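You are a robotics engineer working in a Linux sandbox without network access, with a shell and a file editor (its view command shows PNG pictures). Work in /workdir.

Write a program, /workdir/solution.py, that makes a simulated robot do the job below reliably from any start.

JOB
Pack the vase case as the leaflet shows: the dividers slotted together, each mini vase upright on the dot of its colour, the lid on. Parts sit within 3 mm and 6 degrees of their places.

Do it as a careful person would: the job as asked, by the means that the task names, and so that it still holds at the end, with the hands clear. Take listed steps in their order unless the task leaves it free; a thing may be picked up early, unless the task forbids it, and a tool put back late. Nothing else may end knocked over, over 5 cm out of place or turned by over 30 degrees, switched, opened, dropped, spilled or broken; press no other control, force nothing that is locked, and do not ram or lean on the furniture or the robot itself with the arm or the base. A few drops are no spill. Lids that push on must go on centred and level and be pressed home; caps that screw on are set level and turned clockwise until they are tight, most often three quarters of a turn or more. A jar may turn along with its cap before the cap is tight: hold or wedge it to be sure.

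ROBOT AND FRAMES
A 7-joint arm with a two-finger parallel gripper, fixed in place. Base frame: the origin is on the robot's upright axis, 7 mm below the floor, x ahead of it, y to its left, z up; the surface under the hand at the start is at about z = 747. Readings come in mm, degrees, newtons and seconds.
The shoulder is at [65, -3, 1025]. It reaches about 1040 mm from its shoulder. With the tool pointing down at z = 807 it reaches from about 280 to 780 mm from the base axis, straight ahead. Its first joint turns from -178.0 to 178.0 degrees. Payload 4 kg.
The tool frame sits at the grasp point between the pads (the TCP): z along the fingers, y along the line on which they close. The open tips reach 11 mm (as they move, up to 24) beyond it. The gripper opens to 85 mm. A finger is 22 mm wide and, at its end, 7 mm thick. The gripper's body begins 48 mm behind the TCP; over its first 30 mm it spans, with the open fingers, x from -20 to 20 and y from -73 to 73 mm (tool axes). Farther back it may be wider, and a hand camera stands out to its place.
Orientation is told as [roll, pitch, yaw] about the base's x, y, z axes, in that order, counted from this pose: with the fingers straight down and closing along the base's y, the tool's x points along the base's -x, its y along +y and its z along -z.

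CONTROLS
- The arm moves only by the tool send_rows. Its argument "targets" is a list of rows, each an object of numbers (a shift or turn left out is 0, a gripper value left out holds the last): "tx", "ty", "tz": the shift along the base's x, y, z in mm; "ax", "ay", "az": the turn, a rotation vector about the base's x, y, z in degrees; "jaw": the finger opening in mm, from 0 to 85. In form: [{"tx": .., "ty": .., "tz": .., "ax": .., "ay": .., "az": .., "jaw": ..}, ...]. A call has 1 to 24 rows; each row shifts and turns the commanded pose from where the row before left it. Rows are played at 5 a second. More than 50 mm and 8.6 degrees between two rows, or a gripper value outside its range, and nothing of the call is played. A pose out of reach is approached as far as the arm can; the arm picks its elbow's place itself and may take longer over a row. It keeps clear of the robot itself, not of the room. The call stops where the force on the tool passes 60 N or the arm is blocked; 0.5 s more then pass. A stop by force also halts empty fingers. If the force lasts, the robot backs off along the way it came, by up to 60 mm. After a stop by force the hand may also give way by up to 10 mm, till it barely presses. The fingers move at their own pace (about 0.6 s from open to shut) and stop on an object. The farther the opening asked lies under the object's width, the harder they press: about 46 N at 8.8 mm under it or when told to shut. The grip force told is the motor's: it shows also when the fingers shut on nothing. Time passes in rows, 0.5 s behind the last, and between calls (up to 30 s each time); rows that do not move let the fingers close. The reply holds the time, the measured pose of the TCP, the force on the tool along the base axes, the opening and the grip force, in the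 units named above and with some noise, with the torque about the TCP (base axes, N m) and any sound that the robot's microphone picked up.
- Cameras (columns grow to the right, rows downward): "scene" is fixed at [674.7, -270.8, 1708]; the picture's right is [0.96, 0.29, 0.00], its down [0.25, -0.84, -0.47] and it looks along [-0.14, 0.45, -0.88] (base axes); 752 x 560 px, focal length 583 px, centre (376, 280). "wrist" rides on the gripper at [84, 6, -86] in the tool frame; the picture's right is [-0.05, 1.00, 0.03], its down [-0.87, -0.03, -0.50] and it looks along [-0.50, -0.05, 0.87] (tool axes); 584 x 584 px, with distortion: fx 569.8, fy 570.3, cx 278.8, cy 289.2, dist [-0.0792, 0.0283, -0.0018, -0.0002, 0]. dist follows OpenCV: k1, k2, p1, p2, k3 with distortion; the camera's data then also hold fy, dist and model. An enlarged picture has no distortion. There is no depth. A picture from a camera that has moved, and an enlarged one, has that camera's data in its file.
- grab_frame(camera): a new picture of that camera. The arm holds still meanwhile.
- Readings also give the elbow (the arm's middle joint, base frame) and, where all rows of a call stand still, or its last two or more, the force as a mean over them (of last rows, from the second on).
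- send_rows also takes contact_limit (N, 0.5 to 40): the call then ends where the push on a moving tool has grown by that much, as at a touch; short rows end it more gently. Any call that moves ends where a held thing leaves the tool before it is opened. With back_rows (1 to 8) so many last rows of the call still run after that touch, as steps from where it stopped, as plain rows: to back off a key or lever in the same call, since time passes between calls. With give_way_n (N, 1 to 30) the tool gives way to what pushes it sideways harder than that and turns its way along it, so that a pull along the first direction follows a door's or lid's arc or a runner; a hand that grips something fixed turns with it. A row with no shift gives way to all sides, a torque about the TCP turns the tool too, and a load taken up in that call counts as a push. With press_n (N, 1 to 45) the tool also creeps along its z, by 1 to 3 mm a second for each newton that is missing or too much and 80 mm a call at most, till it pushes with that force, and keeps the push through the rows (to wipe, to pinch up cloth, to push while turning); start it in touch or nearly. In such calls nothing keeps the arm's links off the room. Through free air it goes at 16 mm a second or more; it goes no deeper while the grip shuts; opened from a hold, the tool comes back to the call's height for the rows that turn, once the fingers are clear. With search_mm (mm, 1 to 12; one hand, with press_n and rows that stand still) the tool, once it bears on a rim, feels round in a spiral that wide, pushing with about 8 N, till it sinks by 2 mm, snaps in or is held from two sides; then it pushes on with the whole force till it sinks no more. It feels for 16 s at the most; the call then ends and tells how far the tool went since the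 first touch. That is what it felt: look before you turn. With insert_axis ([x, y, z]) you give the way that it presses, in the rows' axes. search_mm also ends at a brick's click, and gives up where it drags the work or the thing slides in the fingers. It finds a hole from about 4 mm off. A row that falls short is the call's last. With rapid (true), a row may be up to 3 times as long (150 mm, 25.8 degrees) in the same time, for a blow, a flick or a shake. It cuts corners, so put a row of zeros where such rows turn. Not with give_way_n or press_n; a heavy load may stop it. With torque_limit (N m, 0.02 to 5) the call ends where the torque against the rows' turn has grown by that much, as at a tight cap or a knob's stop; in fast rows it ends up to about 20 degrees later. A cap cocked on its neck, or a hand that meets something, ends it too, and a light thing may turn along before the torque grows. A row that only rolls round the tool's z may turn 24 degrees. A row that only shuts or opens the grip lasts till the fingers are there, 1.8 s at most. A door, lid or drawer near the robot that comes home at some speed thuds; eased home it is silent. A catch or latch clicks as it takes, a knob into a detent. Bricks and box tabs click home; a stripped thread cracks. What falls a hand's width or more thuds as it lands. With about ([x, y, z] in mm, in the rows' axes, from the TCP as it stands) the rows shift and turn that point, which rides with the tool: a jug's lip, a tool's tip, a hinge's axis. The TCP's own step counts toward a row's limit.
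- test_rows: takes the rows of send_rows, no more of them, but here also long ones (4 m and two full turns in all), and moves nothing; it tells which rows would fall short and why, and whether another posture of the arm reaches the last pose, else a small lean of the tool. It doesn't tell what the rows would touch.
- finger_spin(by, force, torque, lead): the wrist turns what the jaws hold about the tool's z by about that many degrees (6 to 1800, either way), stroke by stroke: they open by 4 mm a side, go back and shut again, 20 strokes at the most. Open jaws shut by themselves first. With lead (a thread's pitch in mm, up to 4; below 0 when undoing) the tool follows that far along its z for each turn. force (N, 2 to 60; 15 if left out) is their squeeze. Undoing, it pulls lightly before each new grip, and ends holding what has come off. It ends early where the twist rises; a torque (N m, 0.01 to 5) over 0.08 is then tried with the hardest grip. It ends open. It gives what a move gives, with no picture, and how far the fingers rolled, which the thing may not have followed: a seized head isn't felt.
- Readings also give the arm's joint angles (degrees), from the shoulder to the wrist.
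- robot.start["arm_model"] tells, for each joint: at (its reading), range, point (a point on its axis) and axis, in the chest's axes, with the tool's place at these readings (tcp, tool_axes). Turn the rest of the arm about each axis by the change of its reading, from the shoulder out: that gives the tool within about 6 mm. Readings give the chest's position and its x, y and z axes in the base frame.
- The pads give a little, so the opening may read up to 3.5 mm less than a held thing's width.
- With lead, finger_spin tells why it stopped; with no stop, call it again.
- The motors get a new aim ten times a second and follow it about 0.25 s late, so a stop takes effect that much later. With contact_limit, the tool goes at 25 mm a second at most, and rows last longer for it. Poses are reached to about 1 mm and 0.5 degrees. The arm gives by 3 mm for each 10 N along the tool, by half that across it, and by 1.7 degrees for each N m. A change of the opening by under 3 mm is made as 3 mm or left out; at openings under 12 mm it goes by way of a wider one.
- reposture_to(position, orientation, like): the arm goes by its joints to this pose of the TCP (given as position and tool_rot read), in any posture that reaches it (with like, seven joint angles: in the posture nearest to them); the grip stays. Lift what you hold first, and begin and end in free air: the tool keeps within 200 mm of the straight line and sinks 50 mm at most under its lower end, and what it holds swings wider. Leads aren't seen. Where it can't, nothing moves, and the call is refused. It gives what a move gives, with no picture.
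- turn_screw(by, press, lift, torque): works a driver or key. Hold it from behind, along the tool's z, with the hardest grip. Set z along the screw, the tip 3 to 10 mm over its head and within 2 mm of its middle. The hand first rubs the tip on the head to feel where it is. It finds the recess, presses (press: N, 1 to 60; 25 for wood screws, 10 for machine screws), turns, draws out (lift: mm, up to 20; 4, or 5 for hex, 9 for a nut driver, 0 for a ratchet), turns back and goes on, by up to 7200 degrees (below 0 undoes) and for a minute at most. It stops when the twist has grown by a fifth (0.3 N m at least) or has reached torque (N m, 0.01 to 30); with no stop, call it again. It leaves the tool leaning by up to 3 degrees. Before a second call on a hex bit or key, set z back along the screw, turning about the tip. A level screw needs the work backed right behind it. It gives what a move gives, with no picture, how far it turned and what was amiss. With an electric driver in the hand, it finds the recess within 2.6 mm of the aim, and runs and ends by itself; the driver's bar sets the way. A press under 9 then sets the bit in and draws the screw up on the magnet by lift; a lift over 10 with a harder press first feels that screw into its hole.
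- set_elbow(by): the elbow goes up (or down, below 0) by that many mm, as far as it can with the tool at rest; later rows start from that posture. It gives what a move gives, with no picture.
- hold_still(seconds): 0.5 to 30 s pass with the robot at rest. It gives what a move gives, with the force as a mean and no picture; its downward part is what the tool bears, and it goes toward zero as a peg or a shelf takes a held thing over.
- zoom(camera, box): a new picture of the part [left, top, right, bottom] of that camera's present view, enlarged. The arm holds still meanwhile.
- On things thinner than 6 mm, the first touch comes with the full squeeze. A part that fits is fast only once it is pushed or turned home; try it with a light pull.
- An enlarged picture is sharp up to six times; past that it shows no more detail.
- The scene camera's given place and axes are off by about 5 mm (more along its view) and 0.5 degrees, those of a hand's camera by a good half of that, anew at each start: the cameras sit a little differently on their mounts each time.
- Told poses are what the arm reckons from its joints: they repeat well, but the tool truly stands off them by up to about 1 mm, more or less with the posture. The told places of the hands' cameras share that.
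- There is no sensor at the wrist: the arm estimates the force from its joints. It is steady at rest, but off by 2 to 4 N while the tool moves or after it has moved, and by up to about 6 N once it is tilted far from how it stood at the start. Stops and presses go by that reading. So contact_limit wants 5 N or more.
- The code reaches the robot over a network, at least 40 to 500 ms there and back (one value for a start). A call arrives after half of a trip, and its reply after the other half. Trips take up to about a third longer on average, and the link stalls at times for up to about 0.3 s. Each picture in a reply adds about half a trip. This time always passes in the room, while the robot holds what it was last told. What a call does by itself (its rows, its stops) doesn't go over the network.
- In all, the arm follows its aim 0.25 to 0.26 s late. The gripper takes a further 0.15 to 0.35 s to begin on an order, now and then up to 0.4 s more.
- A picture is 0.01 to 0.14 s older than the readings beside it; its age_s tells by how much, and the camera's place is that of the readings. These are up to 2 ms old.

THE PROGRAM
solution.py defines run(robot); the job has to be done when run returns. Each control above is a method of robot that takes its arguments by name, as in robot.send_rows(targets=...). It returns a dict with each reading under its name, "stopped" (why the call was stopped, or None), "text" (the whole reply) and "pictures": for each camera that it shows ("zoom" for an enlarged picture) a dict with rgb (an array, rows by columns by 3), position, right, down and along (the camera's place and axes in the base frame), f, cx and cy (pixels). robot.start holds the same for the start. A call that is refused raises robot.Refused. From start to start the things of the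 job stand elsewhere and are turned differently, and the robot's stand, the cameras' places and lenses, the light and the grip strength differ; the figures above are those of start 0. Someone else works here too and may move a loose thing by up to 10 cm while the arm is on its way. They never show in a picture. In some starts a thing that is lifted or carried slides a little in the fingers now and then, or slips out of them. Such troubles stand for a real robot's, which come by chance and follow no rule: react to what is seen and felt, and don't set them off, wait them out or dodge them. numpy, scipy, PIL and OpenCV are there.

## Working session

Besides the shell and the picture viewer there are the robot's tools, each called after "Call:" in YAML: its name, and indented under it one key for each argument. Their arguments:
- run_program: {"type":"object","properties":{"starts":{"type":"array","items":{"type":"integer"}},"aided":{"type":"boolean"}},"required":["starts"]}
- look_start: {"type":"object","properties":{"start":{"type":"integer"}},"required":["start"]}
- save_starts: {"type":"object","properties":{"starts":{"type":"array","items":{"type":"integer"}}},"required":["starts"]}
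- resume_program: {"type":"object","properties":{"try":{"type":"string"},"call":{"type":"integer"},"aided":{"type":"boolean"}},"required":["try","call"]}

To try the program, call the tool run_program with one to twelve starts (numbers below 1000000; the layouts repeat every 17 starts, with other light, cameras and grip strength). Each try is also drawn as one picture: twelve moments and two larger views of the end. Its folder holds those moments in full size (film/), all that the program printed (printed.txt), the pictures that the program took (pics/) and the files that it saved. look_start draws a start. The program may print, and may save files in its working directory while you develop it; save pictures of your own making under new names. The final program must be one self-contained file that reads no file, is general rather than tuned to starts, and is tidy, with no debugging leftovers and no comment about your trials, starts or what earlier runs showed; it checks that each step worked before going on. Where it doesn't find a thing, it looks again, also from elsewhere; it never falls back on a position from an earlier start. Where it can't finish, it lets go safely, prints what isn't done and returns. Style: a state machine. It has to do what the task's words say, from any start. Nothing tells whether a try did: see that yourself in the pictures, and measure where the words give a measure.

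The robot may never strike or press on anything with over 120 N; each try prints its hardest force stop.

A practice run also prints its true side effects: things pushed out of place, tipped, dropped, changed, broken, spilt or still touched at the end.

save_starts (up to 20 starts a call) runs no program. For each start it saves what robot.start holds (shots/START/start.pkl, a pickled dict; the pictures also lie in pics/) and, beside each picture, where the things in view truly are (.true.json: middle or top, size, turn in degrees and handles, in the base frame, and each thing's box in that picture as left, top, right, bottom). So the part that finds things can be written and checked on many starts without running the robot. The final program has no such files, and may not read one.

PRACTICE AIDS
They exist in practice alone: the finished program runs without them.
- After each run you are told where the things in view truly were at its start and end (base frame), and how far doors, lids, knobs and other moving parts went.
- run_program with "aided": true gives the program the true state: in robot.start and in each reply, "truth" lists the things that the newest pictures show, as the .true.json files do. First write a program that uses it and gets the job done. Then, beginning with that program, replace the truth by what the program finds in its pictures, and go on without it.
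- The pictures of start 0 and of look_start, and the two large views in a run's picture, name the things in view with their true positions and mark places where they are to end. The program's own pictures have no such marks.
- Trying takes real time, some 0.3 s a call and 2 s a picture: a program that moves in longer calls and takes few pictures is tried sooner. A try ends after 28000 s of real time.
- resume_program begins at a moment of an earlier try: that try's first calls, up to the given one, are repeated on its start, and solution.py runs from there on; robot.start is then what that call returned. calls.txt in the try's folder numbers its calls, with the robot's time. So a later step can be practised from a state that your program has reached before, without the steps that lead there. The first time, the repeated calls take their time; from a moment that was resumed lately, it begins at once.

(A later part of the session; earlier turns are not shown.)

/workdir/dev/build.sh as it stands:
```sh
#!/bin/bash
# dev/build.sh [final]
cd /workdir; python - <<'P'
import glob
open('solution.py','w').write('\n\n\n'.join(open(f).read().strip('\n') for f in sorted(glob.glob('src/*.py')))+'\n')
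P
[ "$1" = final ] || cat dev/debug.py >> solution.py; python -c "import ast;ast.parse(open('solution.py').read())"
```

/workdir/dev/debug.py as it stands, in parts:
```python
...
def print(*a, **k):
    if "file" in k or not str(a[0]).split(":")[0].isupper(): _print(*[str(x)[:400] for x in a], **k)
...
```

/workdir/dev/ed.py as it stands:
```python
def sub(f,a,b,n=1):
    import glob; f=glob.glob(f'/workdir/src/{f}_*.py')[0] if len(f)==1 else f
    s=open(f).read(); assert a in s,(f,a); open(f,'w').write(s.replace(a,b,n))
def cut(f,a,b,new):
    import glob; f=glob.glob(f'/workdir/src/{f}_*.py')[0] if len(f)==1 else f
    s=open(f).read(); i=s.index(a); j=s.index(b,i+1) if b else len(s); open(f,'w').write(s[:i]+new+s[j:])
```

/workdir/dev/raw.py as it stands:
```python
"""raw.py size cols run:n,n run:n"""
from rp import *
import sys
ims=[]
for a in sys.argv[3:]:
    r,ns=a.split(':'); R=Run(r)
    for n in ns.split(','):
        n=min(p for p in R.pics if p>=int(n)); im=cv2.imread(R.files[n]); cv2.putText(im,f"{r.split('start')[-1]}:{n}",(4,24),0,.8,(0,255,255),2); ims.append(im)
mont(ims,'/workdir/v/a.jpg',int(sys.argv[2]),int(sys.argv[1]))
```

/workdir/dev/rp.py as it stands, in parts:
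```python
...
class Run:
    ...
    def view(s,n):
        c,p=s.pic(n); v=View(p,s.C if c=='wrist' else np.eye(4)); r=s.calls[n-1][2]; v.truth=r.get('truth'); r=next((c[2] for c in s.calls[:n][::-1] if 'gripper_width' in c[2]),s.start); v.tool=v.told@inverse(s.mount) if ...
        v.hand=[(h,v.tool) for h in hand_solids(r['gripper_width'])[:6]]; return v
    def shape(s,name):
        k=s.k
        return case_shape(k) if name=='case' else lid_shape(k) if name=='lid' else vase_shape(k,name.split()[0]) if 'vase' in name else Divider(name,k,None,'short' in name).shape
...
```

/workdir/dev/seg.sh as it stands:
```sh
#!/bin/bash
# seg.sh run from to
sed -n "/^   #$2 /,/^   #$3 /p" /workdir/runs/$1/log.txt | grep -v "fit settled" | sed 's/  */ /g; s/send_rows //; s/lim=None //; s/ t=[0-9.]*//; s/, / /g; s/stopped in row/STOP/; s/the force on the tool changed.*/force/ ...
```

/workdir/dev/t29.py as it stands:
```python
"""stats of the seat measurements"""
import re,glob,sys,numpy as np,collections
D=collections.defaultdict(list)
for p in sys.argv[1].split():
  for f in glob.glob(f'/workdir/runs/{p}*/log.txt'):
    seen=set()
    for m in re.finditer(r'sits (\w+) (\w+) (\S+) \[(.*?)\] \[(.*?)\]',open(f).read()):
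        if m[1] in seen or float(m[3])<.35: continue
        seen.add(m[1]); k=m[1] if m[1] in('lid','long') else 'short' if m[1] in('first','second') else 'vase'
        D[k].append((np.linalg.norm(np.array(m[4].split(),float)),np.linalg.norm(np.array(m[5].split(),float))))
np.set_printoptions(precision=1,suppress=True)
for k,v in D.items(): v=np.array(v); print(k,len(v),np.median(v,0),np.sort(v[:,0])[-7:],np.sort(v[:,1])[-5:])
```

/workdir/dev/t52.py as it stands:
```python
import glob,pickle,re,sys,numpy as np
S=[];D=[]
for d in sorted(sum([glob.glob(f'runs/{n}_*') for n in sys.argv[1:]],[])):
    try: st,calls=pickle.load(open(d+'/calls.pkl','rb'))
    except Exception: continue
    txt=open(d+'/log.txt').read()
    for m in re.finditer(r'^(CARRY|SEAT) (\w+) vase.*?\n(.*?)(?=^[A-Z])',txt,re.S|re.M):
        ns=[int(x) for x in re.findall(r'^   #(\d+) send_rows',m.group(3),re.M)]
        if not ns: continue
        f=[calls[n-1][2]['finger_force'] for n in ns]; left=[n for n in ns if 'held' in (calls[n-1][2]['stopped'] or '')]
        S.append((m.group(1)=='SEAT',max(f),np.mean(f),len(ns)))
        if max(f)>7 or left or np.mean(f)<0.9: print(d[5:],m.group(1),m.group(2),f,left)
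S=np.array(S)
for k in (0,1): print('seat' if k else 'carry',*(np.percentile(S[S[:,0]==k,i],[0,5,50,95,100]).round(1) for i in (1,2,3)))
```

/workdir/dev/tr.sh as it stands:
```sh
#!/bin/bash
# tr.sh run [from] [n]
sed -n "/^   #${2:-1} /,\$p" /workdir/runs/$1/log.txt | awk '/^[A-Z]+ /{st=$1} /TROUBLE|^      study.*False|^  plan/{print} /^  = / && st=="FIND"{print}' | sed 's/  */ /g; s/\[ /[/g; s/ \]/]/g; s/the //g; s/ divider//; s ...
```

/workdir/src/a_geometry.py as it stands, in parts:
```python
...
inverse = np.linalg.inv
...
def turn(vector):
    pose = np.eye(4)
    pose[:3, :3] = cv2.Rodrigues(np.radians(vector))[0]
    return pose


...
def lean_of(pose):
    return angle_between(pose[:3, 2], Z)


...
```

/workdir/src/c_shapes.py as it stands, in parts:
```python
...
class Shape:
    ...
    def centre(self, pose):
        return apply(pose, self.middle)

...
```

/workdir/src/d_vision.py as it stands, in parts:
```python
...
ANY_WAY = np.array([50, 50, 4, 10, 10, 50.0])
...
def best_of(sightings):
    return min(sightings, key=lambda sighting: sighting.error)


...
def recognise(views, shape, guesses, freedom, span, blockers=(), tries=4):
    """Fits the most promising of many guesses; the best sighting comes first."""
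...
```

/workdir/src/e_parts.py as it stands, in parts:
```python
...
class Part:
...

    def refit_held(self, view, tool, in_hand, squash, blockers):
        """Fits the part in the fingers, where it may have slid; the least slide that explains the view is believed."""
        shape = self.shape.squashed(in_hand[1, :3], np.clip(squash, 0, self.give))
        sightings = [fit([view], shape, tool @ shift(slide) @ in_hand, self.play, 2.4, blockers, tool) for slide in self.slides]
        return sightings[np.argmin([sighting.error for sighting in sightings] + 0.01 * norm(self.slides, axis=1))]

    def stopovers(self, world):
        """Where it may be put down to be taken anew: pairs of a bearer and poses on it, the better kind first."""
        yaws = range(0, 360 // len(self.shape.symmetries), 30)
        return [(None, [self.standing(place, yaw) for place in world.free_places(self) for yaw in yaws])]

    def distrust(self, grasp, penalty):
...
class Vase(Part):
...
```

Call:
run_program:
  starts: [308,320,258,164,161,331]
  aided: true

```text
start 308: the program ran to its end; ended at 1091 s after 627 calls; force stops 0; side effects: none; picture: runs/051_start308/film.png
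truly, at the start (base frame, mm): vase case middle [436.0, 296.0, 770.0], turned -132.0 degrees; long divider middle [519.0, 372.0, 768.0], turned 132.0 degrees; short divider middle [359.0, 503.0, 768.0], turned 132.0 degrees; short divider middle [385.0, 515.0, 768.0], turned 137.0 degrees; red mini vase middle [770.0, 21.0, 766.0], turned -128.0 degrees; orange mini vase middle [625.0, -93.0, 772.0], turned -51.0 degrees; yellow mini vase middle [736.0, 128.0, 780.0], turned -62.0 degrees; green mini vase middle [543.0, -66.0, 775.0], turned -4.0 degrees; blue mini vase middle [369.0, 175.0, 780.0], turned -72.0 degrees; purple mini vase middle [622.0, 156.0, 780.0], turned -34.0 degrees; clear case lid middle [231.0, 479.0, 784.0], turned -23.0 degrees; blue project board middle [450.0, 310.0, 753.0], turned -48.0 degrees
truly, at the end (base frame, mm): vase case middle [439.0, 299.0, 770.0], turned -133.0 degrees; long divider middle [439.0, 299.0, 773.0], turned -132.0 degrees; short divider middle [423.0, 281.0, 773.0], turned 137.0 degrees; short divider middle [455.0, 317.0, 773.0], turned -41.0 degrees; red mini vase middle [489.0, 317.0, 785.0], turned -42.0 degrees; orange mini vase middle [457.0, 283.0, 785.0], turned -42.0 degrees; yellow mini vase middle [424.0, 248.0, 785.0], turned -42.0 degrees; green mini vase middle [454.0, 352.0, 785.0], turned 47.0 degrees; blue mini vase middle [422.0, 316.0, 785.0], turned -133.0 degrees; purple mini vase middle [389.0, 280.0, 785.0], turned -43.0 degrees; clear case lid middle [439.0, 299.0, 806.0], turned -132.0 degrees; blue project board middle [450.0, 310.0, 753.0], turned -48.0 degrees; vase case leaflet middle [674.0, 520.0, 878.0], turned -46.0 degrees

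start 320: the program ran to its end; ended at 1203 s after 663 calls; force stops 0; side effects: none; picture: runs/051_start320/film.png
truly, at the start (base frame, mm): vase case middle [459.0, 243.0, 770.0], turned -51.0 degrees; long divider middle [590.0, 320.0, 769.0], turned 132.0 degrees; short divider middle [443.0, 459.0, 769.0], turned 133.0 degrees; short divider middle [442.0, 497.0, 769.0], turned 138.0 degrees; red mini vase middle [685.0, 47.0, 781.0], turned -12.0 degrees; orange mini vase middle [525.0, -26.0, 777.0], turned -76.0 degrees; yellow mini vase middle [781.0, 58.0, 781.0], turned -47.0 degrees; green mini vase middle [440.0, 101.0, 781.0], turned 173.0 degrees; blue mini vase middle [551.0, 83.0, 781.0], turned 40.0 degrees; purple mini vase middle [782.0, -124.0, 766.0], turned -104.0 degrees; clear case lid middle [237.0, 453.0, 785.0], turned -146.0 degrees; blue project board middle [517.0, 256.0, 753.0], turned -48.0 degrees
truly, at the end (base frame, mm): vase case middle [462.0, 242.0, 770.0], turned -52.0 degrees; long divider middle [462.0, 242.0, 774.0], turned 128.0 degrees; short divider middle [478.0, 222.0, 774.0], turned -142.0 degrees; short divider middle [446.0, 262.0, 774.0], turned 39.0 degrees; red mini vase middle [450.0, 297.0, 787.0], turned -52.0 degrees; orange mini vase middle [482.0, 258.0, 787.0], turned 38.0 degrees; yellow mini vase middle [514.0, 218.0, 787.0], turned -52.0 degrees; green mini vase middle [411.0, 266.0, 787.0], turned 128.0 degrees; blue mini vase middle [442.0, 226.0, 787.0], turned 38.0 degrees; purple mini vase middle [474.0, 186.0, 787.0], turned -51.0 degrees; clear case lid middle [462.0, 242.0, 809.0], turned 128.0 degrees; blue project board middle [517.0, 256.0, 753.0],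 turned -48.0 degrees; vase case leaflet middle [694.0, 488.0, 878.0], turned -46.0 degrees

start 258: the program ran to its end; ended at 893 s after 613 calls; force stops 0; side effects: none; picture: runs/051_start258/film.png
truly, at the start (base frame, mm): vase case middle [435.0, 125.0, 764.0], turned 135.0 degrees; long divider middle [640.0, 265.0, 763.0], turned 130.0 degrees; short divider middle [487.0, 382.0, 763.0], turned 129.0 degrees; short divider middle [535.0, 395.0, 763.0], turned 131.0 degrees; red mini vase middle [733.0, 62.0, 775.0], turned 172.0 degrees; orange mini vase middle [695.0, -4.0, 775.0], turned -107.0 degrees; yellow mini vase middle [504.0, 33.0, 775.0], turned 5.0 degrees; green mini vase middle [835.0, 14.0, 775.0], turned -124.0 degrees; blue mini vase middle [691.0, -190.0, 775.0], turned -99.0 degrees; purple mini vase middle [750.0, 156.0, 775.0], turned -41.0 degrees; clear case lid middle [347.0, 369.0, 779.0], turned -4.0 degrees; blue project board middle [569.0, 180.0, 748.0], turned -51.0 degrees
truly, at the end (base frame, mm): vase case middle [436.0, 125.0, 764.0], turned 135.0 degrees; long divider middle [436.0, 125.0, 768.0], turned 135.0 degrees; short divider middle [419.0, 143.0, 768.0], turned -135.0 degrees; short divider middle [453.0, 107.0, 768.0], turned -136.0 degrees; red mini vase middle [453.0, 74.0, 781.0], turned -136.0 degrees; orange mini vase middle [420.0, 109.0, 781.0], turned -46.0 degrees; yellow mini vase middle [384.0, 144.0, 781.0], turned 44.0 degrees; green mini vase middle [488.0, 107.0, 781.0], turned -135.0 degrees; blue mini vase middle [454.0, 143.0, 781.0], turned -136.0 degrees; purple mini vase middle [419.0, 178.0, 781.0], turned -46.0 degrees; clear case lid middle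 [436.0, 126.0, 802.0], turned -46.0 degrees; blue project board middle [569.0, 180.0, 748.0], turned -51.0 degrees

start 164: the program ran to its end; ended at 813 s after 521 calls; force stops 0; side effects: none; picture: runs/051_start164/film.png
truly, at the start (base frame, mm): vase case middle [487.0, 191.0, 768.0], turned 39.0 degrees; long divider middle [609.0, 300.0, 766.0], turned 129.0 degrees; short divider middle [446.0, 417.0, 766.0], turned 131.0 degrees; short divider middle [495.0, 454.0, 766.0], turned 127.0 degrees; red mini vase middle [838.0, 19.0, 778.0], turned -12.0 degrees; orange mini vase middle [801.0, 118.0, 778.0], turned -17.0 degrees; yellow mini vase middle [565.0, 53.0, 778.0], turned -19.0 degrees; green mini vase middle [735.0, -62.0, 778.0], turned -156.0 degrees; blue mini vase middle [700.0, 218.0, 778.0], turned -84.0 degrees; purple mini vase middle [627.0, 19.0, 778.0], turned 93.0 degrees; clear case lid middle [266.0, 422.0, 782.0], turned 131.0 degrees
truly, at the end (base frame, mm): vase case middle [487.0, 192.0, 768.0], turned 39.0 degrees; long divider middle [487.0, 192.0, 772.0], turned -141.0 degrees; short divider middle [468.0, 177.0, 772.0], turned -51.0 degrees; short divider middle [506.0, 208.0, 772.0], turned -51.0 degrees; red mini vase middle [434.0, 182.0, 784.0], turned -52.0 degrees; orange mini vase middle [471.0, 210.0, 784.0], turned 39.0 degrees; yellow mini vase middle [509.0, 241.0, 784.0], turned -51.0 degrees; green mini vase middle [464.0, 144.0, 784.0], turned -141.0 degrees; blue mini vase middle [502.0, 173.0, 784.0], turned -51.0 degrees; purple mini vase middle [540.0, 203.0, 784.0], turned -141.0 degrees; clear case lid middle [486.0, 192.0, 804.0], turned 39.0 degrees; blue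 project board middle [537.0, 241.0, 752.0], turned -51.0 degrees; vase case leaflet middle [729.0, 473.0, 876.0], turned -44.0 degrees

start 161: the program ran to its end; ended at 950 s after 649 calls; force stops 0; side effects: none; picture: runs/051_start161/film.png
truly, at the start (base frame, mm): vase case middle [464.0, 265.0, 766.0], turned -64.0 degrees; long divider middle [582.0, 364.0, 764.0], turned 132.0 degrees; short divider middle [421.0, 495.0, 764.0], turned 132.0 degrees; short divider middle [442.0, 532.0, 764.0], turned 130.0 degrees; red mini vase middle [793.0, 62.0, 776.0], turned -48.0 degrees; orange mini vase middle [713.0, 272.0, 776.0], turned 161.0 degrees; yellow mini vase middle [630.0, 238.0, 776.0], turned 114.0 degrees; green mini vase middle [766.0, -69.0, 762.0], turned -149.0 degrees; blue mini vase middle [549.0, -8.0, 771.0], turned 4.0 degrees; purple mini vase middle [511.0, 111.0, 776.0], turned 94.0 degrees; clear case lid middle [306.0, 467.0, 780.0], turned -82.0 degrees; blue project board middle [513.0, 302.0, 749.0], turned -48.0 degrees
truly, at the end (base frame, mm): vase case middle [465.0, 266.0, 766.0], turned -64.0 degrees; long divider middle [466.0, 266.0, 769.0], turned -64.0 degrees; short divider middle [477.0, 244.0, 769.0], turned 26.0 degrees; short divider middle [455.0, 288.0, 769.0], turned 27.0 degrees; red mini vase middle [466.0, 320.0, 782.0], turned -64.0 degrees; orange mini vase middle [487.0, 277.0, 782.0], turned 116.0 degrees; yellow mini vase middle [509.0, 233.0, 782.0], turned -154.0 degrees; green mini vase middle [422.0, 299.0, 782.0], turned -154.0 degrees; blue mini vase middle [444.0, 256.0, 782.0], turned -154.0 degrees; purple mini vase middle [465.0, 212.0, 782.0], turned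 26.0 degrees; clear case lid middle [466.0, 266.0, 802.0], turned -64.0 degrees; blue project board middle [513.0, 302.0, 749.0], turned -48.0 degrees; vase case leaflet middle [792.0, 476.0, 874.0], turned -47.0 degrees

start 331: the program ran to its end; ended at 1499 s after 902 calls; force stops 0; side effects: none; picture: runs/051_start331/film.png
truly, at the start (base frame, mm): vase case middle [464.0, 265.0, 766.0], turned -64.0 degrees; long divider middle [582.0, 364.0, 764.0], turned 132.0 degrees; short divider middle [421.0, 495.0, 764.0], turned 132.0 degrees; short divider middle [442.0, 532.0, 764.0], turned 130.0 degrees; red mini vase middle [793.0, 62.0, 776.0], turned -48.0 degrees; orange mini vase middle [713.0, 272.0, 776.0], turned 161.0 degrees; yellow mini vase middle [630.0, 239.0, 776.0], turned 114.0 degrees; green mini vase middle [754.0, -36.0, 771.0], turned -147.0 degrees; blue mini vase middle [549.0, -7.0, 771.0], turned 4.0 degrees; purple mini vase middle [511.0, 111.0, 776.0], turned 94.0 degrees; clear case lid middle [306.0, 467.0, 780.0], turned -81.0 degrees; blue project board middle [513.0, 302.0, 749.0], turned -48.0 degrees
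truly, at the end (base frame, mm): vase case middle [473.0, 271.0, 766.0], turned -65.0 degrees; long divider middle [473.0, 271.0, 769.0], turned -65.0 degrees; short divider middle [462.0, 293.0, 769.0], turned 25.0 degrees; short divider middle [483.0, 249.0, 769.0], turned 25.0 degrees; red mini vase middle [474.0, 326.0, 782.0], turned -65.0 degrees; orange mini vase middle [495.0, 281.0, 782.0], turned 116.0 degrees; yellow mini vase middle [516.0, 237.0, 782.0], turned -155.0 degrees; green mini vase middle [431.0, 305.0, 782.0], turned -155.0 degrees; blue mini vase middle [450.0, 261.0, 782.0], turned 25.0 degrees; purple mini vase middle [471.0, 217.0, 782.0], turned 26.0 degrees; clear case lid middle [473.0, 271.0, 802.0], turned -65.0 degrees; blue project board middle [513.0, 302.0, 749.0], turned -48.0 degrees; vase case leaflet middle [792.0, 476.0, 874.0], turned -47.0 degrees
```

```bash
cd /workdir; python dev/summ.py 051; python dev/t49.py 051; python dev/t52.py 051; cd dev; python t29.py '051*' | tail -4; cd ..; dev/tr.sh 051_start331 1 40
```

```text
051_start161 lid   
051_start164 lid   
051_start258 lid   
051_start308 lid   
051_start320 lid   
051_start331 lid   #40 carry:held thing left tool; commanded pose; #607 seat:blue does not go down x3; #676 check:orange does not sit right
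45
asked under [0.2 0.2 0.5 0.8 0.8 1.1 1.1]
read under [-0.3 -0.3  0.1  0.3  0.3  0.6  0.8]
maxF [1.4 1.6 1.9 2.1 2.3 2.9 2.9]
max after [0.9 1.4 1.8 2.  2.3 2.6 2.7]
min after [0.3 0.6 0.9 1.1 1.5 1.9 1.9]
051_start331 CARRY red [0.9, 0.9, 0.7, 0.5, 0.6] []
carry [0.9 1.4 2.  4.4 5.9] [0.7 1.1 1.7 3.8 5.5] [ 5.  5.  5.  6. 11.]
seat [1.2 1.3 2.3 5.1 5.6] [1.  1.1 1.8 4.5 5.4] [2.  3.  3.5 6.  8. ]
long 6 [0.2 0. ] [0.  0.  0.1 0.3 0.4 0.5] [0. 0. 0. 0. 0.]
short 12 [0.3 0.2] [0.3 0.4 0.5 0.6 0.8 0.8 0.9] [0.3 0.4 0.5 1.  3.7]
vase 36 [0.8 0.3] [1.1 1.2 1.2 1.3 1.3 1.3 1.4] [0.6 0.6 0.6 0.6 1. ]
lid 6 [0.7 0.1] [0.5 0.6 0.7 0.7 0.8 0.8] [0.1 0.1 0.1 0.2 0.2]
 = long [581 364 749] ERR [-0 0 -0] yaw -0 lean 0/0
 plan [-12 0 37] pitch 0 w 2 bank 0 True [464 265 755]
 #40 carry: stopped in row 5: held thing left tool; commanded pose
 = long [574 357 750] ERR [-0 0 -0] yaw -0 lean 90/90
 = long [556 340 750] ERR [-0 0 -0] yaw -0 lean 90/90
 = long [599 203 750] ERR [-0 0 -0] yaw -0 lean 90/90
 = long [643 66 750] ERR [0 0 -0] yaw -0 lean 90/90
 = long [686 -62 750] ERR [-0 0 -0] yaw -0 lean 90/90
 plan [-36 -18 14] pitch 90 w 28 bank 0 False [290 401 793]
 = long [289 400 794] ERR [0 0 -0] yaw -0 lean 92/90
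 plan [-45 0 37] pitch 0 w 2 bank 16 True [463 265 755]
 = first [441 532 749] ERR [-0 0 -0] yaw -0 lean 0/0
 plan [-25 0 37] pitch 0 w 2 bank 0 True [475 244 755]
 = second [420 495 749] ERR [-0 0 -0] yaw -0 lean 0/0
 plan [-25 0 37] pitch 0 w 2 bank 0 True [453 287 755]
 = yellow vase [629 238 749] ERR [-0 -0 -0] yaw -0 lean 0/0
 plan [0 0 53] pitch 0 w 41 bank 0 True [507 233 755]
 = orange vase [712 272 749] ERR [-0 0 -0] yaw -0 lean 0/0
 plan [0 0 53] pitch 0 w 41 bank 0 True [485 276 755]
 = red vase [792 62 749] ERR [-0 0 -0] yaw -0 lean 0/0
 plan [-3 3 55] pitch 15 w 41 bank 0 True [464 320 755]
 = purple vase [510 111 749] ERR [-0 0 -0] yaw -0 lean 0/0
 plan [0 0 53] pitch 0 w 41 bank 0 True [463 211 755]
 = blue vase [556 -6 745] ERR [-0 -0 -0] yaw -0 lean 16/17
 plan [3 -3 55] pitch 15 w 41 bank 0 True [441 254 755]
 #607 seat: blue vase does not go down
 #632 seat: blue vase does not go down
 #651 seat: blue vase does not go down
 #676 check: orange vase does not sit right
 = orange vase [497 282 755] ERR [-0 -0 -0] yaw -0 lean 0/0
 plan [0 0 53] pitch 0 w 39 bank 0 True [494 281 755]
 = blue vase [624 95 749] ERR [0 -0 -0] yaw -0 lean 0/0
 plan [0 0 53] pitch 0 w 41 bank 0 True [450 261 755]
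 = green vase [749 -29 745] ERR [0 0 -0] yaw -0 lean 16/17
 plan [-2 2 50] pitch 15 w 41 bank 0 True [429 304 755]
 = lid [305 467 749] ERR [-0 0 -0] yaw -0 lean 0/0
 plan [0 0 70] pitch 0 w 16 bank 0 True [472 271 772]
```

```bash
cd /workdir; dev/seg.sh 051_start331 535 660 125 | grep -v "^ \(review\|follow\|fit\)" | awk '/n=1 p=/{k=$3 $4 $5; if (k==p) next; p=k} {print}' | head -80; cd dev; python raw.py 400 3 051_start331:$(grep -o "#[0-9]* pic" ../runs/051_start331/log.txt | tr -d '#a-z ' | awk '$1>590 && $1<655' | head -6 | paste -sd,)
```

```text
 #535 n=1 p=[463.1 211.2 870.4] r=[-0.1 0.0 161.4] F=[0.6 0.3 0.5] w=41.2 1.9N 
 #536 n=1 p=[463.2 211.2 870.5] r=[-0.1 0.0 161.4] F=[0.5 0.3 0.4] w=41.2 1.9N 
 #537 n=1 p=[463.2 211.2 870.4] r=[-0.1 0.0 161.4] F=[0.5 0.3 0.4] w=41.2 1.7N 
 #538 n=1 p=[463.2 211.2 870.5] r=[-0.1 0.0 161.4] F=[0.6 0.3 0.4] w=41.2 0.9N 
 #539 pic 85
 load purple est [ 0.21 -0.05 -1.37] [-0.2 -1.28 0.99] sup 0.90 true [ 0.24 0.54 -0.12] 0 /1.5 
 confirm case sup 0.99 shown 0.51 d [ 0. -0.2 0. ] [-0. -0. -0.]
 = purple vase [462.54 211.78 818.09] ERR [0.17 0.56 1.26] yaw -0.6 lean 1.5/0
 = case [463.9 265.67 749.41] ERR [-0.09 0.66 -0.65] yaw 0.2 lean 0.1/0
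SEAT purple vase cpu 139
 #540 n=3 p=[462.4 211.3 864.7] r=[0.1 1.3 162.2] F=[0.2 0.7 0.3] w=41.2 1.2N 
 #541 n=24 lim=6.0 p=[462.3 211.6 829.1] r=[0.1 1.3 162.2] F=[0.3 0.5 0.9] w=41.2 1.3N 
 #542 n=16 lim=6.0 p=[463.4 212.1 807.5] r=[0.0 1.4 162.2] F=[0.2 0.5 3.3] w=41.2 2.9N 
 #543 pic 86
 load purple est [-0.41 -0.11 -2.18] [ 0. -2.42 1.15] sup 0.86 true [-0.77 0.21 -2.05] 0 /1.2 
 confirm case sup 0.92 shown 0.33 d [-0.1 0.1 0.1] [0. 0. 0.]
 seated [-1.18 -0.09 -0.13] [ 0.01 -0.03 -0.14]
RELEASE purple vase cpu 139
 #544 n=1 p=[463.3 212.1 806.7] r=[0.0 1.3 162.2] F=[0.4 0.6 2.6] w=41.2 2.2N 
 #545 n=1 p=[462.5 211.3 805.5] r=[0.0 1.3 162.2] F=[-0.2 1.4 0.4] w=47.9 0.1N 
 #546 n=7 p=[461.2 211.6 856.1] r=[0.0 1.4 162.2] F=[0.5 1.0 -0.8] w=47.9 0.0N 
CHECK purple vase cpu 139
 #547 n=11 p=[485.8 272.4 1003.4] r=[1.7 -3.6 -144.9] F=[0.5 1.4 0.2] w=47.9 0.1N 
 #548 n=1 p=[485.7 272.4 1003.4] r=[1.7 -3.6 -144.9] F=[0.5 1.4 0.2] w=84.8 0.1N 
 #549 pic 87
 sits long ok 0.98 [0. 0. 0.] [0. 0. 0.]
 sits first ok 1.00 [0. 0.5 0. ] [-0. -0. -0.3]
 sits second ok 1.00 [0. 0.9 0. ] [-0. 0. -0.3]
 sits yellow ok 0.92 [-0.2 -0.4 -0. ] [-0. 0. -0.5]
 sits orange ok 0.87 [-0.6 -0.2 0. ] [-0. 0. -0.5]
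 sits red ok 0.92 [-0. 0.9 -0. ] [ 0. -0. -0.4]
 sits purple ok 0.94 [-0.8 -0.7 -0. ] [0. 0. 0.1]
 = purple vase [462.2 211.87 755.34] ERR [ 0.21 0.86 -0.49] yaw -0.7 lean 0.0/0
 = case [463.51 265.61 749.54] ERR [-0.48 0.6 -0.51] yaw 0.2 lean 0.0/0
CHOOSE purple vase cpu 140
FIND blue vase cpu 140
 #550 n=11 p=[541.1 -13.5 917.8] r=[1.5 -3.9 -178.9] F=[0.6 2.0 0.9] w=84.8 0.2N 
 #551 pic 88
 #552 reposture_to n=0 p=[540.8 -13.3 918.7] r=[1.5 -3.9 -178.9] F=[0.7 1.6 -0.2] w=84.8 0.1N 
 = blue vase [556.13 -6.72 745.66] ERR [-0.25 -0.27 -0.24] yaw -0.3 lean 16.4/17
GRASP blue vase cpu 140
 #553 n=10 p=[539.6 -20.6 848.4] r=[-11.7 -3.3 140.7] F=[-0.5 -0.3 0.5] w=52.1 0.1N 
 #554 pic 89
 confirm blue sup 0.99 shown 1.00 d [0.3 0.1 1.3] [0.7 0.6 0.2]
 #555 n=1 p=[541.7 -20.7 845.8] r=[-11.8 -3.9 140.7] F=[0.8 0.5 0.5] w=52.1 0.1N 
 #556 n=16 lim=6.0 p=[544.2 -10.8 800.6] r=[-11.8 -3.9 140.8] F=[0.1 1.0 0.2] w=52.1 0.1N 
 #557 n=1 p=[544.4 -10.7 801.1] r=[-11.8 -4.0 140.8] F=[-0.1 -0.6 -0.2] w=48.7 0.2N 
 #558 n=1 p=[544.5 -10.7 801.1] r=[-11.8 -4.0 140.8] F=[-0.1 -0.5 -0.3] w=44.0 0.0N 
 #559 n=1 p=[544.4 -10.7 801.1] r=[-11.8 -4.0 140.8] F=[-0.1 -0.5 -0.3] w=48.7 0.2N 
 #560 n=1 p=[544.4 -10.6 801.3] r=[-11.8 -4.0 140.8] F=[-0.1 -0.5 -0.3] w=44.0 0.2N 
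 #566 n=1 p=[544.4 -10.6 801.4] r=[-11.8 -4.0 140.8] F=[-0.4 0.5 -0.1] w=42.8 0.0N 
 #568 n=1 p=[544.4 -10.6 801.5] r=[-11.8 -4.0 140.8] F=[-0.4 0.6 -0.5] w=42.8 0.1N 
 #569 n=1 p=[544.4 -10.6 801.4] r=[-11.8 -4.0 140.8] F=[-0.2 0.8 -0.6] w=46.8 0.0N 
 #570 n=1 p=[544.3 -10.6 801.5] r=[-11.8 -4.0 140.8] F=[0.2 1.1 -0.5] w=42.0 0.1N 
 #574 n=1 p=[544.5 -10.8 800.6] r=[-11.8 -4.0 140.8] F=[1.6 1.0 0.0] w=42.0 0.1N 
 #575 n=1 p=[544.4 -10.8 800.6] r=[-11.8 -4.0 140.8] F=[1.6 1.0 0.0] w=45.9 0.1N 
 #576 n=1 p=[544.4 -10.7 800.6] r=[-11.8 -4.0 140.8] F=[1.5 1.0 0.2] w=41.2 0.4N 
 #577 n=1 p=[544.4 -10.8 800.6] r=[-11.8 -4.0 140.8] F=[1.5 1.0 0.1] w=45.9 0.0N 
 #578 n=1 p=[544.4 -10.8 800.5] r=[-11.8 -4.0 140.8] F=[1.4 1.0 0.0] w=41.2 1.2N 
 #579 n=1 p=[544.4 -10.7 800.5] r=[-11.8 -4.0 140.8] F=[1.5 0.9 0.0] w=41.2 1.5N 
 #580 n=1 p=[544.4 -10.8 800.5] r=[-11.8 -4.0 140.8] F=[1.4 1.0 0.0] w=41.2 0.4N 
 #583 n=1 p=[544.4 -10.7 800.6] r=[-11.8 -4.0 140.8] F=[1.4 0.9 0.0] w=45.1 0.0N 
 #584 n=1 p=[544.4 -10.8 800.6] r=[-11.8 -4.0 140.8] F=[1.4 1.0 0.2] w=40.9 2.1N 
 #593 n=18 p=[627.2 62.1 824.3] r=[-11.6 -4.0 140.9] F=[0.7 0.5 -1.1] w=40.9 2.6N 
 plan [ 3.37 -3.37 55.79] pitch 15 w 41.7 bank 0.0 True [441.78 254.9 755.36]
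CARRY blue vase cpu 142
 #594 n=24 p=[487.5 205.8 884.7] r=[10.8 -4.2 -72.4] F=[0.0 0.7 -0.5] w=40.9 1.8N 
 #595 n=9 p=[437.9 256.1 873.1] r=[0.2 -15.0 -18.8] F=[-0.1 1.2 -0.2] w=40.9 2.3N 
 #596 n=1 p=[438.0 256.3 873.4] r=[0.2 -15.0 -18.9] F=[0.2 1.6 -0.3] w=40.9 2.0N 
 #598 n=1 p=[437.9 256.3 873.3] r=[0.2 -14.9 -18.9] F=[0.2 1.6 -0.3] w=40.9 1.8N 
 #599 n=1 p=[438.0 256.3 873.3] r=[0.2 -14.9 -18.9] F=[0.2 1.6 -0.4] w=40.9 2.3N 
 #600 pic 90
 load blue est [0. 0. 0.] [-0. 0. -0.] sup 0.49 true [-0.34 2.39 2.34] 16 /0.2 KEPT
 confirm case sup 0.99 shown 0.56 d [ 0.1 -0.2 -0.3] [-0.1 0. 0.1]
 = blue vase [442.33 255.12 817. ] ERR [-1.65 -1.97 2.17] yaw 8.2 lean 0.2/16
 = case [463.7 265.78 749.23] ERR [-0.31 -0.23 -0.83] yaw 0.4 lean 0.0/0
SEAT blue vase cpu 143
 #601 n=3 p=[438.3 256.9 869.2] r=[0.2 -14.9 -18.9] F=[0.3 1.6 0.1] w=40.9 2.1N 
 #602 n=24 lim=6.0 p=[438.3 256.9 836.0] r=[0.3 -15.1 -18.9] F=[-0.6 0.0 5.3] w=41.2 4.7N 
 #603 n=16 lim=6.0 p=[437.7 257.1 832.8] r=[0.6 -15.2 -18.9] F=[0.6 1.8 0.7] w=41.7 4.3N STOP 5: force
```

View /workdir/v/a.jpg

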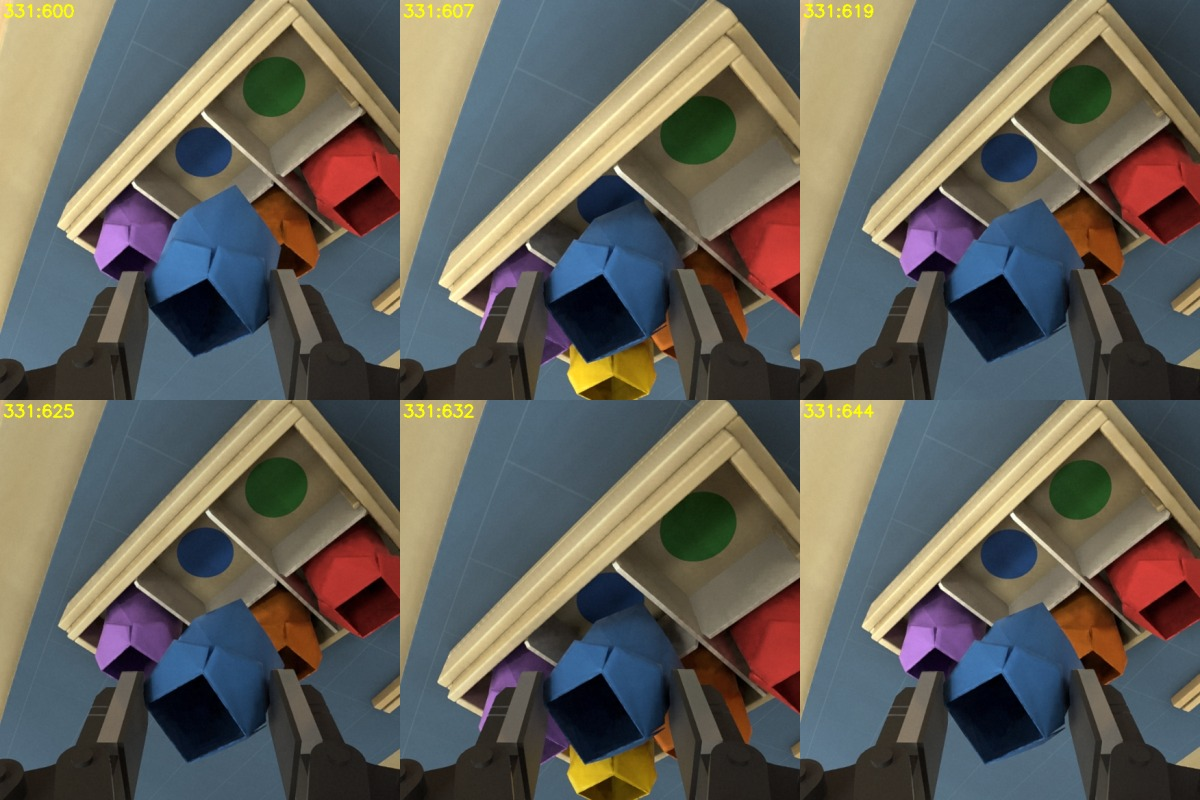

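```bash
cd /workdir; grep -n "^FLAT\|^ANY\|^UNSURE\|^ABOUT" src/d_vision.py; sed -n '/^class Sighting/,$p' src/d_vision.py; cat dev/rp.py | head -40
```

```text
9:FLAT_ON_BOARD = np.array([50, 50, 0.5, 0.15, 0.15, 50.0])
10:ABOUT_LEVEL = np.array([50, 50, 4, 1, 1, 50.0])
11:ANY_WAY = np.array([50, 50, 4, 10, 10, 50.0])
12:ANYHOW = np.full(6, 50.0)
13:UNSURE = np.array([50, 50, 50, 3, 3, 50.0])
class Sighting:
    pose: np.ndarray
    support: float  # share of the expected edges that were found
    shown: float  # share of the outline that was in view
    merit: float  # found edges less missing ones
    match: Match

    @property
    def error(self):
        """From 0, where strong edges lie all along the outline, to 1."""
        closeness = np.clip(1 - (self.match.misses(self.pose) / (0.5 + self.match.grain)) ** 2, 0, 1)
        return 1 - (np.sqrt(self.match.weights) * closeness).sum() / (len(closeness) + 3)


def best_of(sightings):
    return min(sightings, key=lambda sighting: sighting.error)


def fit(views, shape, guess, freedom, span, blockers=(), axes=np.eye(4)):
    """Moves the shape from the guess onto the views' edges. `freedom` counts along `axes`."""
    centre = shape.centre(guess)
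    frame = shift(centre) @ attitude_of(axes)
    local = inverse(frame) @ guess
    stiffness = np.diag(1 / freedom ** 2)
    offset, pose = np.zeros(6), guess
    spans = [span * 0.62 ** k for k in range(8) if span * 0.62 ** k > 1.5] + [1.2, 1.0]
    for span in spans:
        match = Match(views, shape, pose, span, blockers)
        for softness in (0.6, 0.4, 0.25):
            misses = match.misses(pose)
            weights = match.weights / (1 + (misses / np.maximum(softness * span, 0.6 * match.grain)) ** 2) ** 2
            planes = match.planes @ frame[:3, :3]
            levers = apply(turn(offset[3:]) @ local, match.points)
            slopes = np.hstack([planes, np.radians(np.cross(levers, planes))])
            step = np.linalg.solve((slopes.T * weights) @ slopes + stiffness,
                                   -(slopes.T * weights) @ misses - stiffness @ offset)
            offset = np.r_[offset[:3] + step[:3], turn_of(turn(step[3:]) @ turn(offset[3:]))]
            pose = frame @ displacement(offset) @ local
    hits = match.hits(pose)
    return Sighting(pose, hits.sum() / max(len(hits), 12), len(hits) / max(match.possible, 1),
                    hits.sum() - (~hits).sum(), match)


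def recognise(views, shape, guesses, freedom, span, blockers=(), tries=4):
    """Fits the most promising of many guesses; the best sighting comes first."""
    def promise(guess):
        match = Match(views, shape, guess, span, blockers)
        return (match.weights * (1 - 0.5 * np.abs(match.misses(guess)) / span) - 0.25).sum()

    if len(guesses) > tries:
        guesses = sorted(guesses, key=promise, reverse=True)[:tries]
    return sorted((fit(views, shape, guess, freedom, span, blockers) for guess in guesses), key=lambda s: -s.merit)


def space_lines(first, second, least=15.0):
    """The ends of all stretches in space on which a line of one view may be a line of the other."""
    a, b = (view.rays(view.lines[norm(view.lines[:, 1] - view.lines[:, 0], axis=1) > 1.5 * least]) for view in (first, second))
    i, j = np.indices((len(a), len(b))).reshape(2, -1)
    planes_a, planes_b = unit(np.cross(a[i, 0], a[i, 1])), unit(np.cross(b[j, 0], b[j, 1]))

    def cut(view, rays, other, planes):
        rates = np.einsum("nek,nk->ne", rays, planes)
        return view.eye + rays * ((planes @ (other.eye - view.eye))[:, None] / np.where(rates == 0, 1e-12, rates))[..., None]

    ends = np.concatenate([cut(first, a[i], second, planes_b), cut(second, b[j], first, planes_a)], axis=1)
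    way = np.cross(planes_a, planes_b)
    order = np.einsum("nek,nk->ne", ends, way).argsort(axis=1)
    ends = np.take_along_axis(ends, order[..., None], axis=1)
    shared = (order[:, 0] // 2 != order[:, 1] // 2) & (norm(ends[:, 2] - ends[:, 1], axis=1) > least)
    return ends[shared & (norm(way, axis=1) > 0.2), 1:3]


def on_lines(view, ends):
    """Which stretches in space run along a line of the view."""
    start, way = view.lines[:, 0], view.lines[:, 1] - view.lines[:, 0]
    offsets = view.project(ends)[0][:, :, None] - start
    aside = abs((offsets * unit(way[:, ::-1] * [1, -1])).sum(axis=3)).max(axis=1)
    along = np.clip((offsets * unit(way)).sum(axis=3), 0, norm(way, axis=1))
    return ((aside < 3) & (abs(along[:, 1] - along[:, 0]) > 15)).any(axis=1)


def spots(view, paint, z, radius, count):
    """Where, at height z, the view shows round patches of a paint; the clearest first."""
    step = 3.0
    corners = view.on_level(box((0, view.size[0]), (0, view.size[1]), (0,))[:, :2], z)
    low, high = (np.clip(extreme(corners, axis=0), view.eye - 500, view.eye + 500) for extreme in (np.min, np.max))
    grid = np.stack(np.meshgrid(np.arange(low[0], high[0] + step, step), np.arange(low[1], high[1] + step, step), z),
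                    axis=-1)[:, :, 0]
    pixels = view.project(grid)[0]
    framed = view.frames(pixels).astype(np.float32)
    strength = sample(view.paint(paint), pixels) ** 2 * framed

    def mean(reach):
        return cv2.GaussianBlur(strength, (0, 0), reach / step) / (cv2.GaussianBlur(framed, (0, 0), reach / step) + 1e-3)

    contrast = (mean(0.6 * radius) - 1.2 * mean(1.6 * radius)) * framed
    peaks = (contrast == ndimage.maximum_filter(contrast, round(2 * radius / step))) & (contrast > 0.012)
    return grid[peaks][np.argsort(-contrast[peaks])][:count]


def lumps(views, paint, middle, radius):
    """Where, near a point, all views show lumps of a paint; the clearest first."""
    step = 5.0
    across, up = np.arange(-150, 151, step), np.arange(-40, 91, step)
    grid = middle + np.stack(np.meshgrid(across, across, up), axis=-1)
    pixels = [view.project(grid.reshape(len(across), -1, 3))[0] for view in views]
    seen = np.sort([sample(view.paint(paint), at) * view.frames(at) for view, at in zip(views, pixels)], axis=0)
    strength = (seen[:2] ** 2).sum(axis=0).reshape(grid.shape[:3])
    near, far = (ndimage.gaussian_filter(strength, reach * radius / step) for reach in (0.6, np.array([1.6, 1.6, 0.6])))
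    contrast = near - 1.2 * far
    peaks = (contrast == ndimage.maximum_filter(contrast, round(2 * radius / step))) & (contrast > 0)
    return grid[peaks][np.argsort(-contrast[peaks])]



from tv import *
import re,os
class Run:
    def __init__(s,d):
        s.d=d=sorted(glob.glob(f'/workdir/runs/{d}'))[-1]; s.start,s.calls=pickle.load(open(d+'/calls.pkl','rb'))
        fs=[f for f in sorted(glob.glob(d+'/pics/*.png'),key=lambda f:int(os.path.basename(f).split('_')[0])) if '/000_' not in f]
        s.pics=[i+1 for i,c in enumerate(s.calls) if c[0] in('grab_frame','zoom')]; s.files=dict(zip(s.pics,fs[-len(s.pics):]))
        s.log=open(d+'/log.txt').read(); m=re.findall(r'CAL \[(.*?)\] \[(.*?)\] \[(.*?)\].*?float64\((.*?)\)',s.log)
        s.C=displacement(np.array((m[-1][0]+' '+m[-1][1]).split(),float)) if m else np.eye(4); s.k=float(m[-1][3]) if m else 1.; s.level=float(m[-1][2].split()[2]) if m else 756.
        p=dict(s.start['pictures']['wrist'],rgb=np.zeros((584,584,3),np.uint8)); s.mount=inverse(s.tool(s.start))@View(p).told
        s.fits=pickle.load(open(d+'/fits.pkl','rb')) if os.path.exists(d+'/fits.pkl') else []
    def tool(s,r):
        P=shift(r['position']); P[:3,:3]=Rotation.from_euler('xyz',r['tool_rot'],degrees=True).as_matrix()@DOWN[:3,:3]; return P
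    def pic(s,n):
        (c,p),=s.calls[n-1][2]['pictures'].items(); return c,dict(p,rgb=cv2.imread(s.files[n])[...,::-1].copy())
    def view(s,n):
        c,p=s.pic(n); v=View(p,s.C if c=='wrist' else np.eye(4)); r=s.calls[n-1][2]; v.truth=r.get('truth'); r=next((c[2] for c in s.calls[:n][::-1] if 'gripper_width' in c[2]),s.start); v.tool=v.told@inverse(s.mount) if c=='wrist' else s.tool(r)
        v.hand=[(h,v.tool) for h in hand_solids(r['gripper_width'])[:6]]; return v
    def shape(s,name):
        k=s.k
        return case_shape(k) if name=='case' else lid_shape(k) if name=='lid' else vase_shape(k,name.split()[0]) if 'vase' in name else Divider(name,k,None,'short' in name).shape
    def show(s,sel,out='/workdir/v/a.jpg',cols=4,size=380):
        ims=[]
        for f in s.fits:
            if sel(f):
                v=s.view(f['n']); sh=s.shape(f['name']); m=Match([v],sh,f['pose'],1,[]); im=crop(v,Sighting(f['pose'],0,0,0,m),size=size)
                cv2.putText(im,f"#{f['n']} {f['who']} {f['sup']:.2f}",(4,14),0,.5,(0,255,255),1); ims.append(im)
        if out: mont(ims,out,cols)
        return ims
def tname(t):
    n=t['name']; return 'case' if n=='vase case' else 'lid' if 'lid' in n else n.replace(' mini','') if ('mini' in n or 'divider' in n) else None
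def truth_things(R,v,cache={}):
    out=[]
    for t in v.truth:
        n=tname(t)
        if n and t['tilt']<5:
            if (R.d,n) not in cache: cache[R.d,n]=R.shape(n)
            sh=cache[R.d,n]; out.append((n,sh,shift(t['centre'])@turn(Z*t['yaw'])@shift(-sh.middle)))
    return out
def mkpart(R,name):
```

```bash
cd /workdir/dev; python - <<'P'
from ed import sub
sub('e','''    def stopovers(self, world):
        attitudes = [turn(Z * yaw) @ turn(Y * 92)''','''    def refit_held(self, view, tool, in_hand, squash, blockers):
        """A light grip does not straighten a vase, so it may also sit crooked in the fingers."""
        sighting = super().refit_held(view, tool, in_hand, squash, blockers)
        if sighting.support > self.needed:
            return sighting
        guesses = [tool @ turn(tilt) @ in_hand for tilt in itertools.product((0, -14, 14), repeat=3)]
        crooked = recognise([view], self.shape, guesses, ANY_WAY, 8, blockers, tries=6)[0]
        return best_of([sighting, super().refit_held(view, tool, inverse(tool) @ crooked.pose, squash, blockers)])

    def stopovers(self, world):
        attitudes = [turn(Z * yaw) @ turn(Y * 92)''')
P
cd ..; dev/build.sh; cd dev; head -12 tv.py; cat > t53.py <<'P'
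# replay all weak in-hand vase fits
from rp import *
import sys
for d in sorted(sum([glob.glob(f'/workdir/runs/{n}_*') for n in sys.argv[1:]],[])):
    R=Run(os.path.basename(d))
    for f in R.fits:
        if f['who']=='load' and 'vase' in f['name'] and f['sup']<0.72:
            v=R.view(f['n']); p=Vase(f['name'].split()[0],R.k,None)
            t=[t for t in v.truth if p.colour in t['name'] and 'mini' in t['name']]
            s=p.refit_held(v,v.tool,inverse(v.tool)@f['guess'],0.015,[])
            e=lambda P: (p.shape.centre(P)-t[0]['centre']).round(1) if t else None
            print(d[-12:],f['n'],p.colour,f"{f['sup']:.2f}",e(f['pose']),f"{lean_of(f['pose']):.0f} -> {s.support:.2f}",e(s.pose),f"{lean_of(s.pose):.0f} /",t and t[0]['tilt'])
P
python t53.py 039 044 050 051
```

```text
"""offline helpers"""
import sys,pickle,glob,time
sys.path.insert(0,'/workdir/dev')
from mont import mont
exec(''.join(open(f).read() for f in sorted(glob.glob('/workdir/src/*.py'))))
np.set_printoptions(suppress=True,precision=2,linewidth=200)
def draw(view,sights,img=None,k=1):
    if img is None: img=cv2.resize((view.rgb[...,::-1]*255).astype(np.uint8),None,fx=k,fy=k,interpolation=cv2.INTER_CUBIC)
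    for s in sights:
        if s is None or not len(s.match.points): continue
        uv=(view.project(apply(s.pose,s.match.points))[0]+.5)*k-.5
        for u,h in zip(uv,s.match.hits(s.pose)): cv2.circle(img,(int(round(u[0])),int(round(u[1]))),1 if k>1 else 0,(0,255,0) if h else (255,0,255),-1)
039_start163 447 green 0.65 [ 0.1 -0.7 -0.1] 2 -> 0.62 [-2.2 -3.8 -2. ] 6 / 0
050_start307 310 red 0.52 [3.7 0.2 6.2] 0 -> 0.93 [-0.4  0.6  1.7] 16 / 15
050_start307 317 red 0.59 [ 4.8 -1.4 -2.7] 3 -> 0.75 [-0.7  0.4  0.8] 11 / 11
050_start307 320 red 0.62 [ 6.7 -3.4 -4.2] 3 -> 0.67 [ 5.6 -3.6 -1.9] 11 / 11
050_start307 323 red 0.62 [ 6.9 -4.9 -4.6] 2 -> 0.66 [ 5.1 -4.4 -1.9] 12 / 11
050_start307 333 red 0.49 [ 6.  -4.1 -4. ] 0 -> 0.97 [-0.5 -0.2  0.4] 11 / 11
050_start307 338 red 0.60 [ 7.5 -4.6 -4.1] 2 -> 0.65 [ 4.8 -3.7 -0.8] 12 / 11
050_start307 342 red 0.64 [ 6.3 -3.4 -3.7] 1 -> 0.61 [ 4.9 -3.7 -1.3] 12 / 10
050_start307 345 red 0.64 [ 6.3 -2.3 -3.5] 1 -> 0.66 [ 6.1 -3.3 -1.3] 13 / 10
050_start307 355 red 0.50 [ 6.1 -2.1 -3. ] 0 -> 0.94 [0.1 0.2 0.8] 10 / 10
050_start307 362 red 0.66 [ 6.  -1.7 -2.9] 4 -> 0.70 [ 5.7 -2.7 -0.6] 16 / 12
050_start307 366 red 0.66 [ 6.5 -1.9 -3.7] 2 -> 0.74 [ 5.2 -2.1 -0.9] 12 / 10
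050_start307 370 red 0.70 [ 5.6 -1.  -3.2] 3 -> 0.71 [ 4.9 -2.3 -1.2] 13 / 9
050_start307 380 red 0.49 [-4.3 -3.5 -3.6] 0 -> 0.99 [ 0.2 -0.1 -0.4] 10 / 9
051_start331 600 blue 0.49 [-1.7 -2.   2.2] 0 -> 0.99 [-0.3  0.2 -0. ] 17 / 16
051_start331 607 blue 0.40 [-3.6 -1.6 -0.7] 0 -> 0.78 [-0.7  0.1  0.2] 26 / 25
051_start331 619 blue 0.38 [-3.3 -1.8 -0.2] 0 -> 0.97 [-0.3 -0.2  0.2] 25 / 25
051_start331 625 blue 0.39 [-2.8 -1.8 -0.9] 0 -> 0.95 [ 0.2 -0.3 -0.5] 25 / 24
051_start331 632 blue 0.39 [-3.6 -1.9 -1.3] 0 -> 0.82 [ 0.1 -0.5 -0.1] 28 / 27
051_start331 644 blue 0.35 [-3.7 -2.2 -1. ] 0 -> 0.92 [-0.2 -1.  -0.2] 27 / 27
051_start331 651 blue 0.38 [-3.9 -2.3 -2.2] 0 -> 0.76 [ 2.1 -2.6 -2. ] 29 / 27
051_start331 663 blue 0.37 [ 1.6  4.  -1.2] 0 -> 0.97 [-0.7  0.9 -0.1] 27 / 27
```

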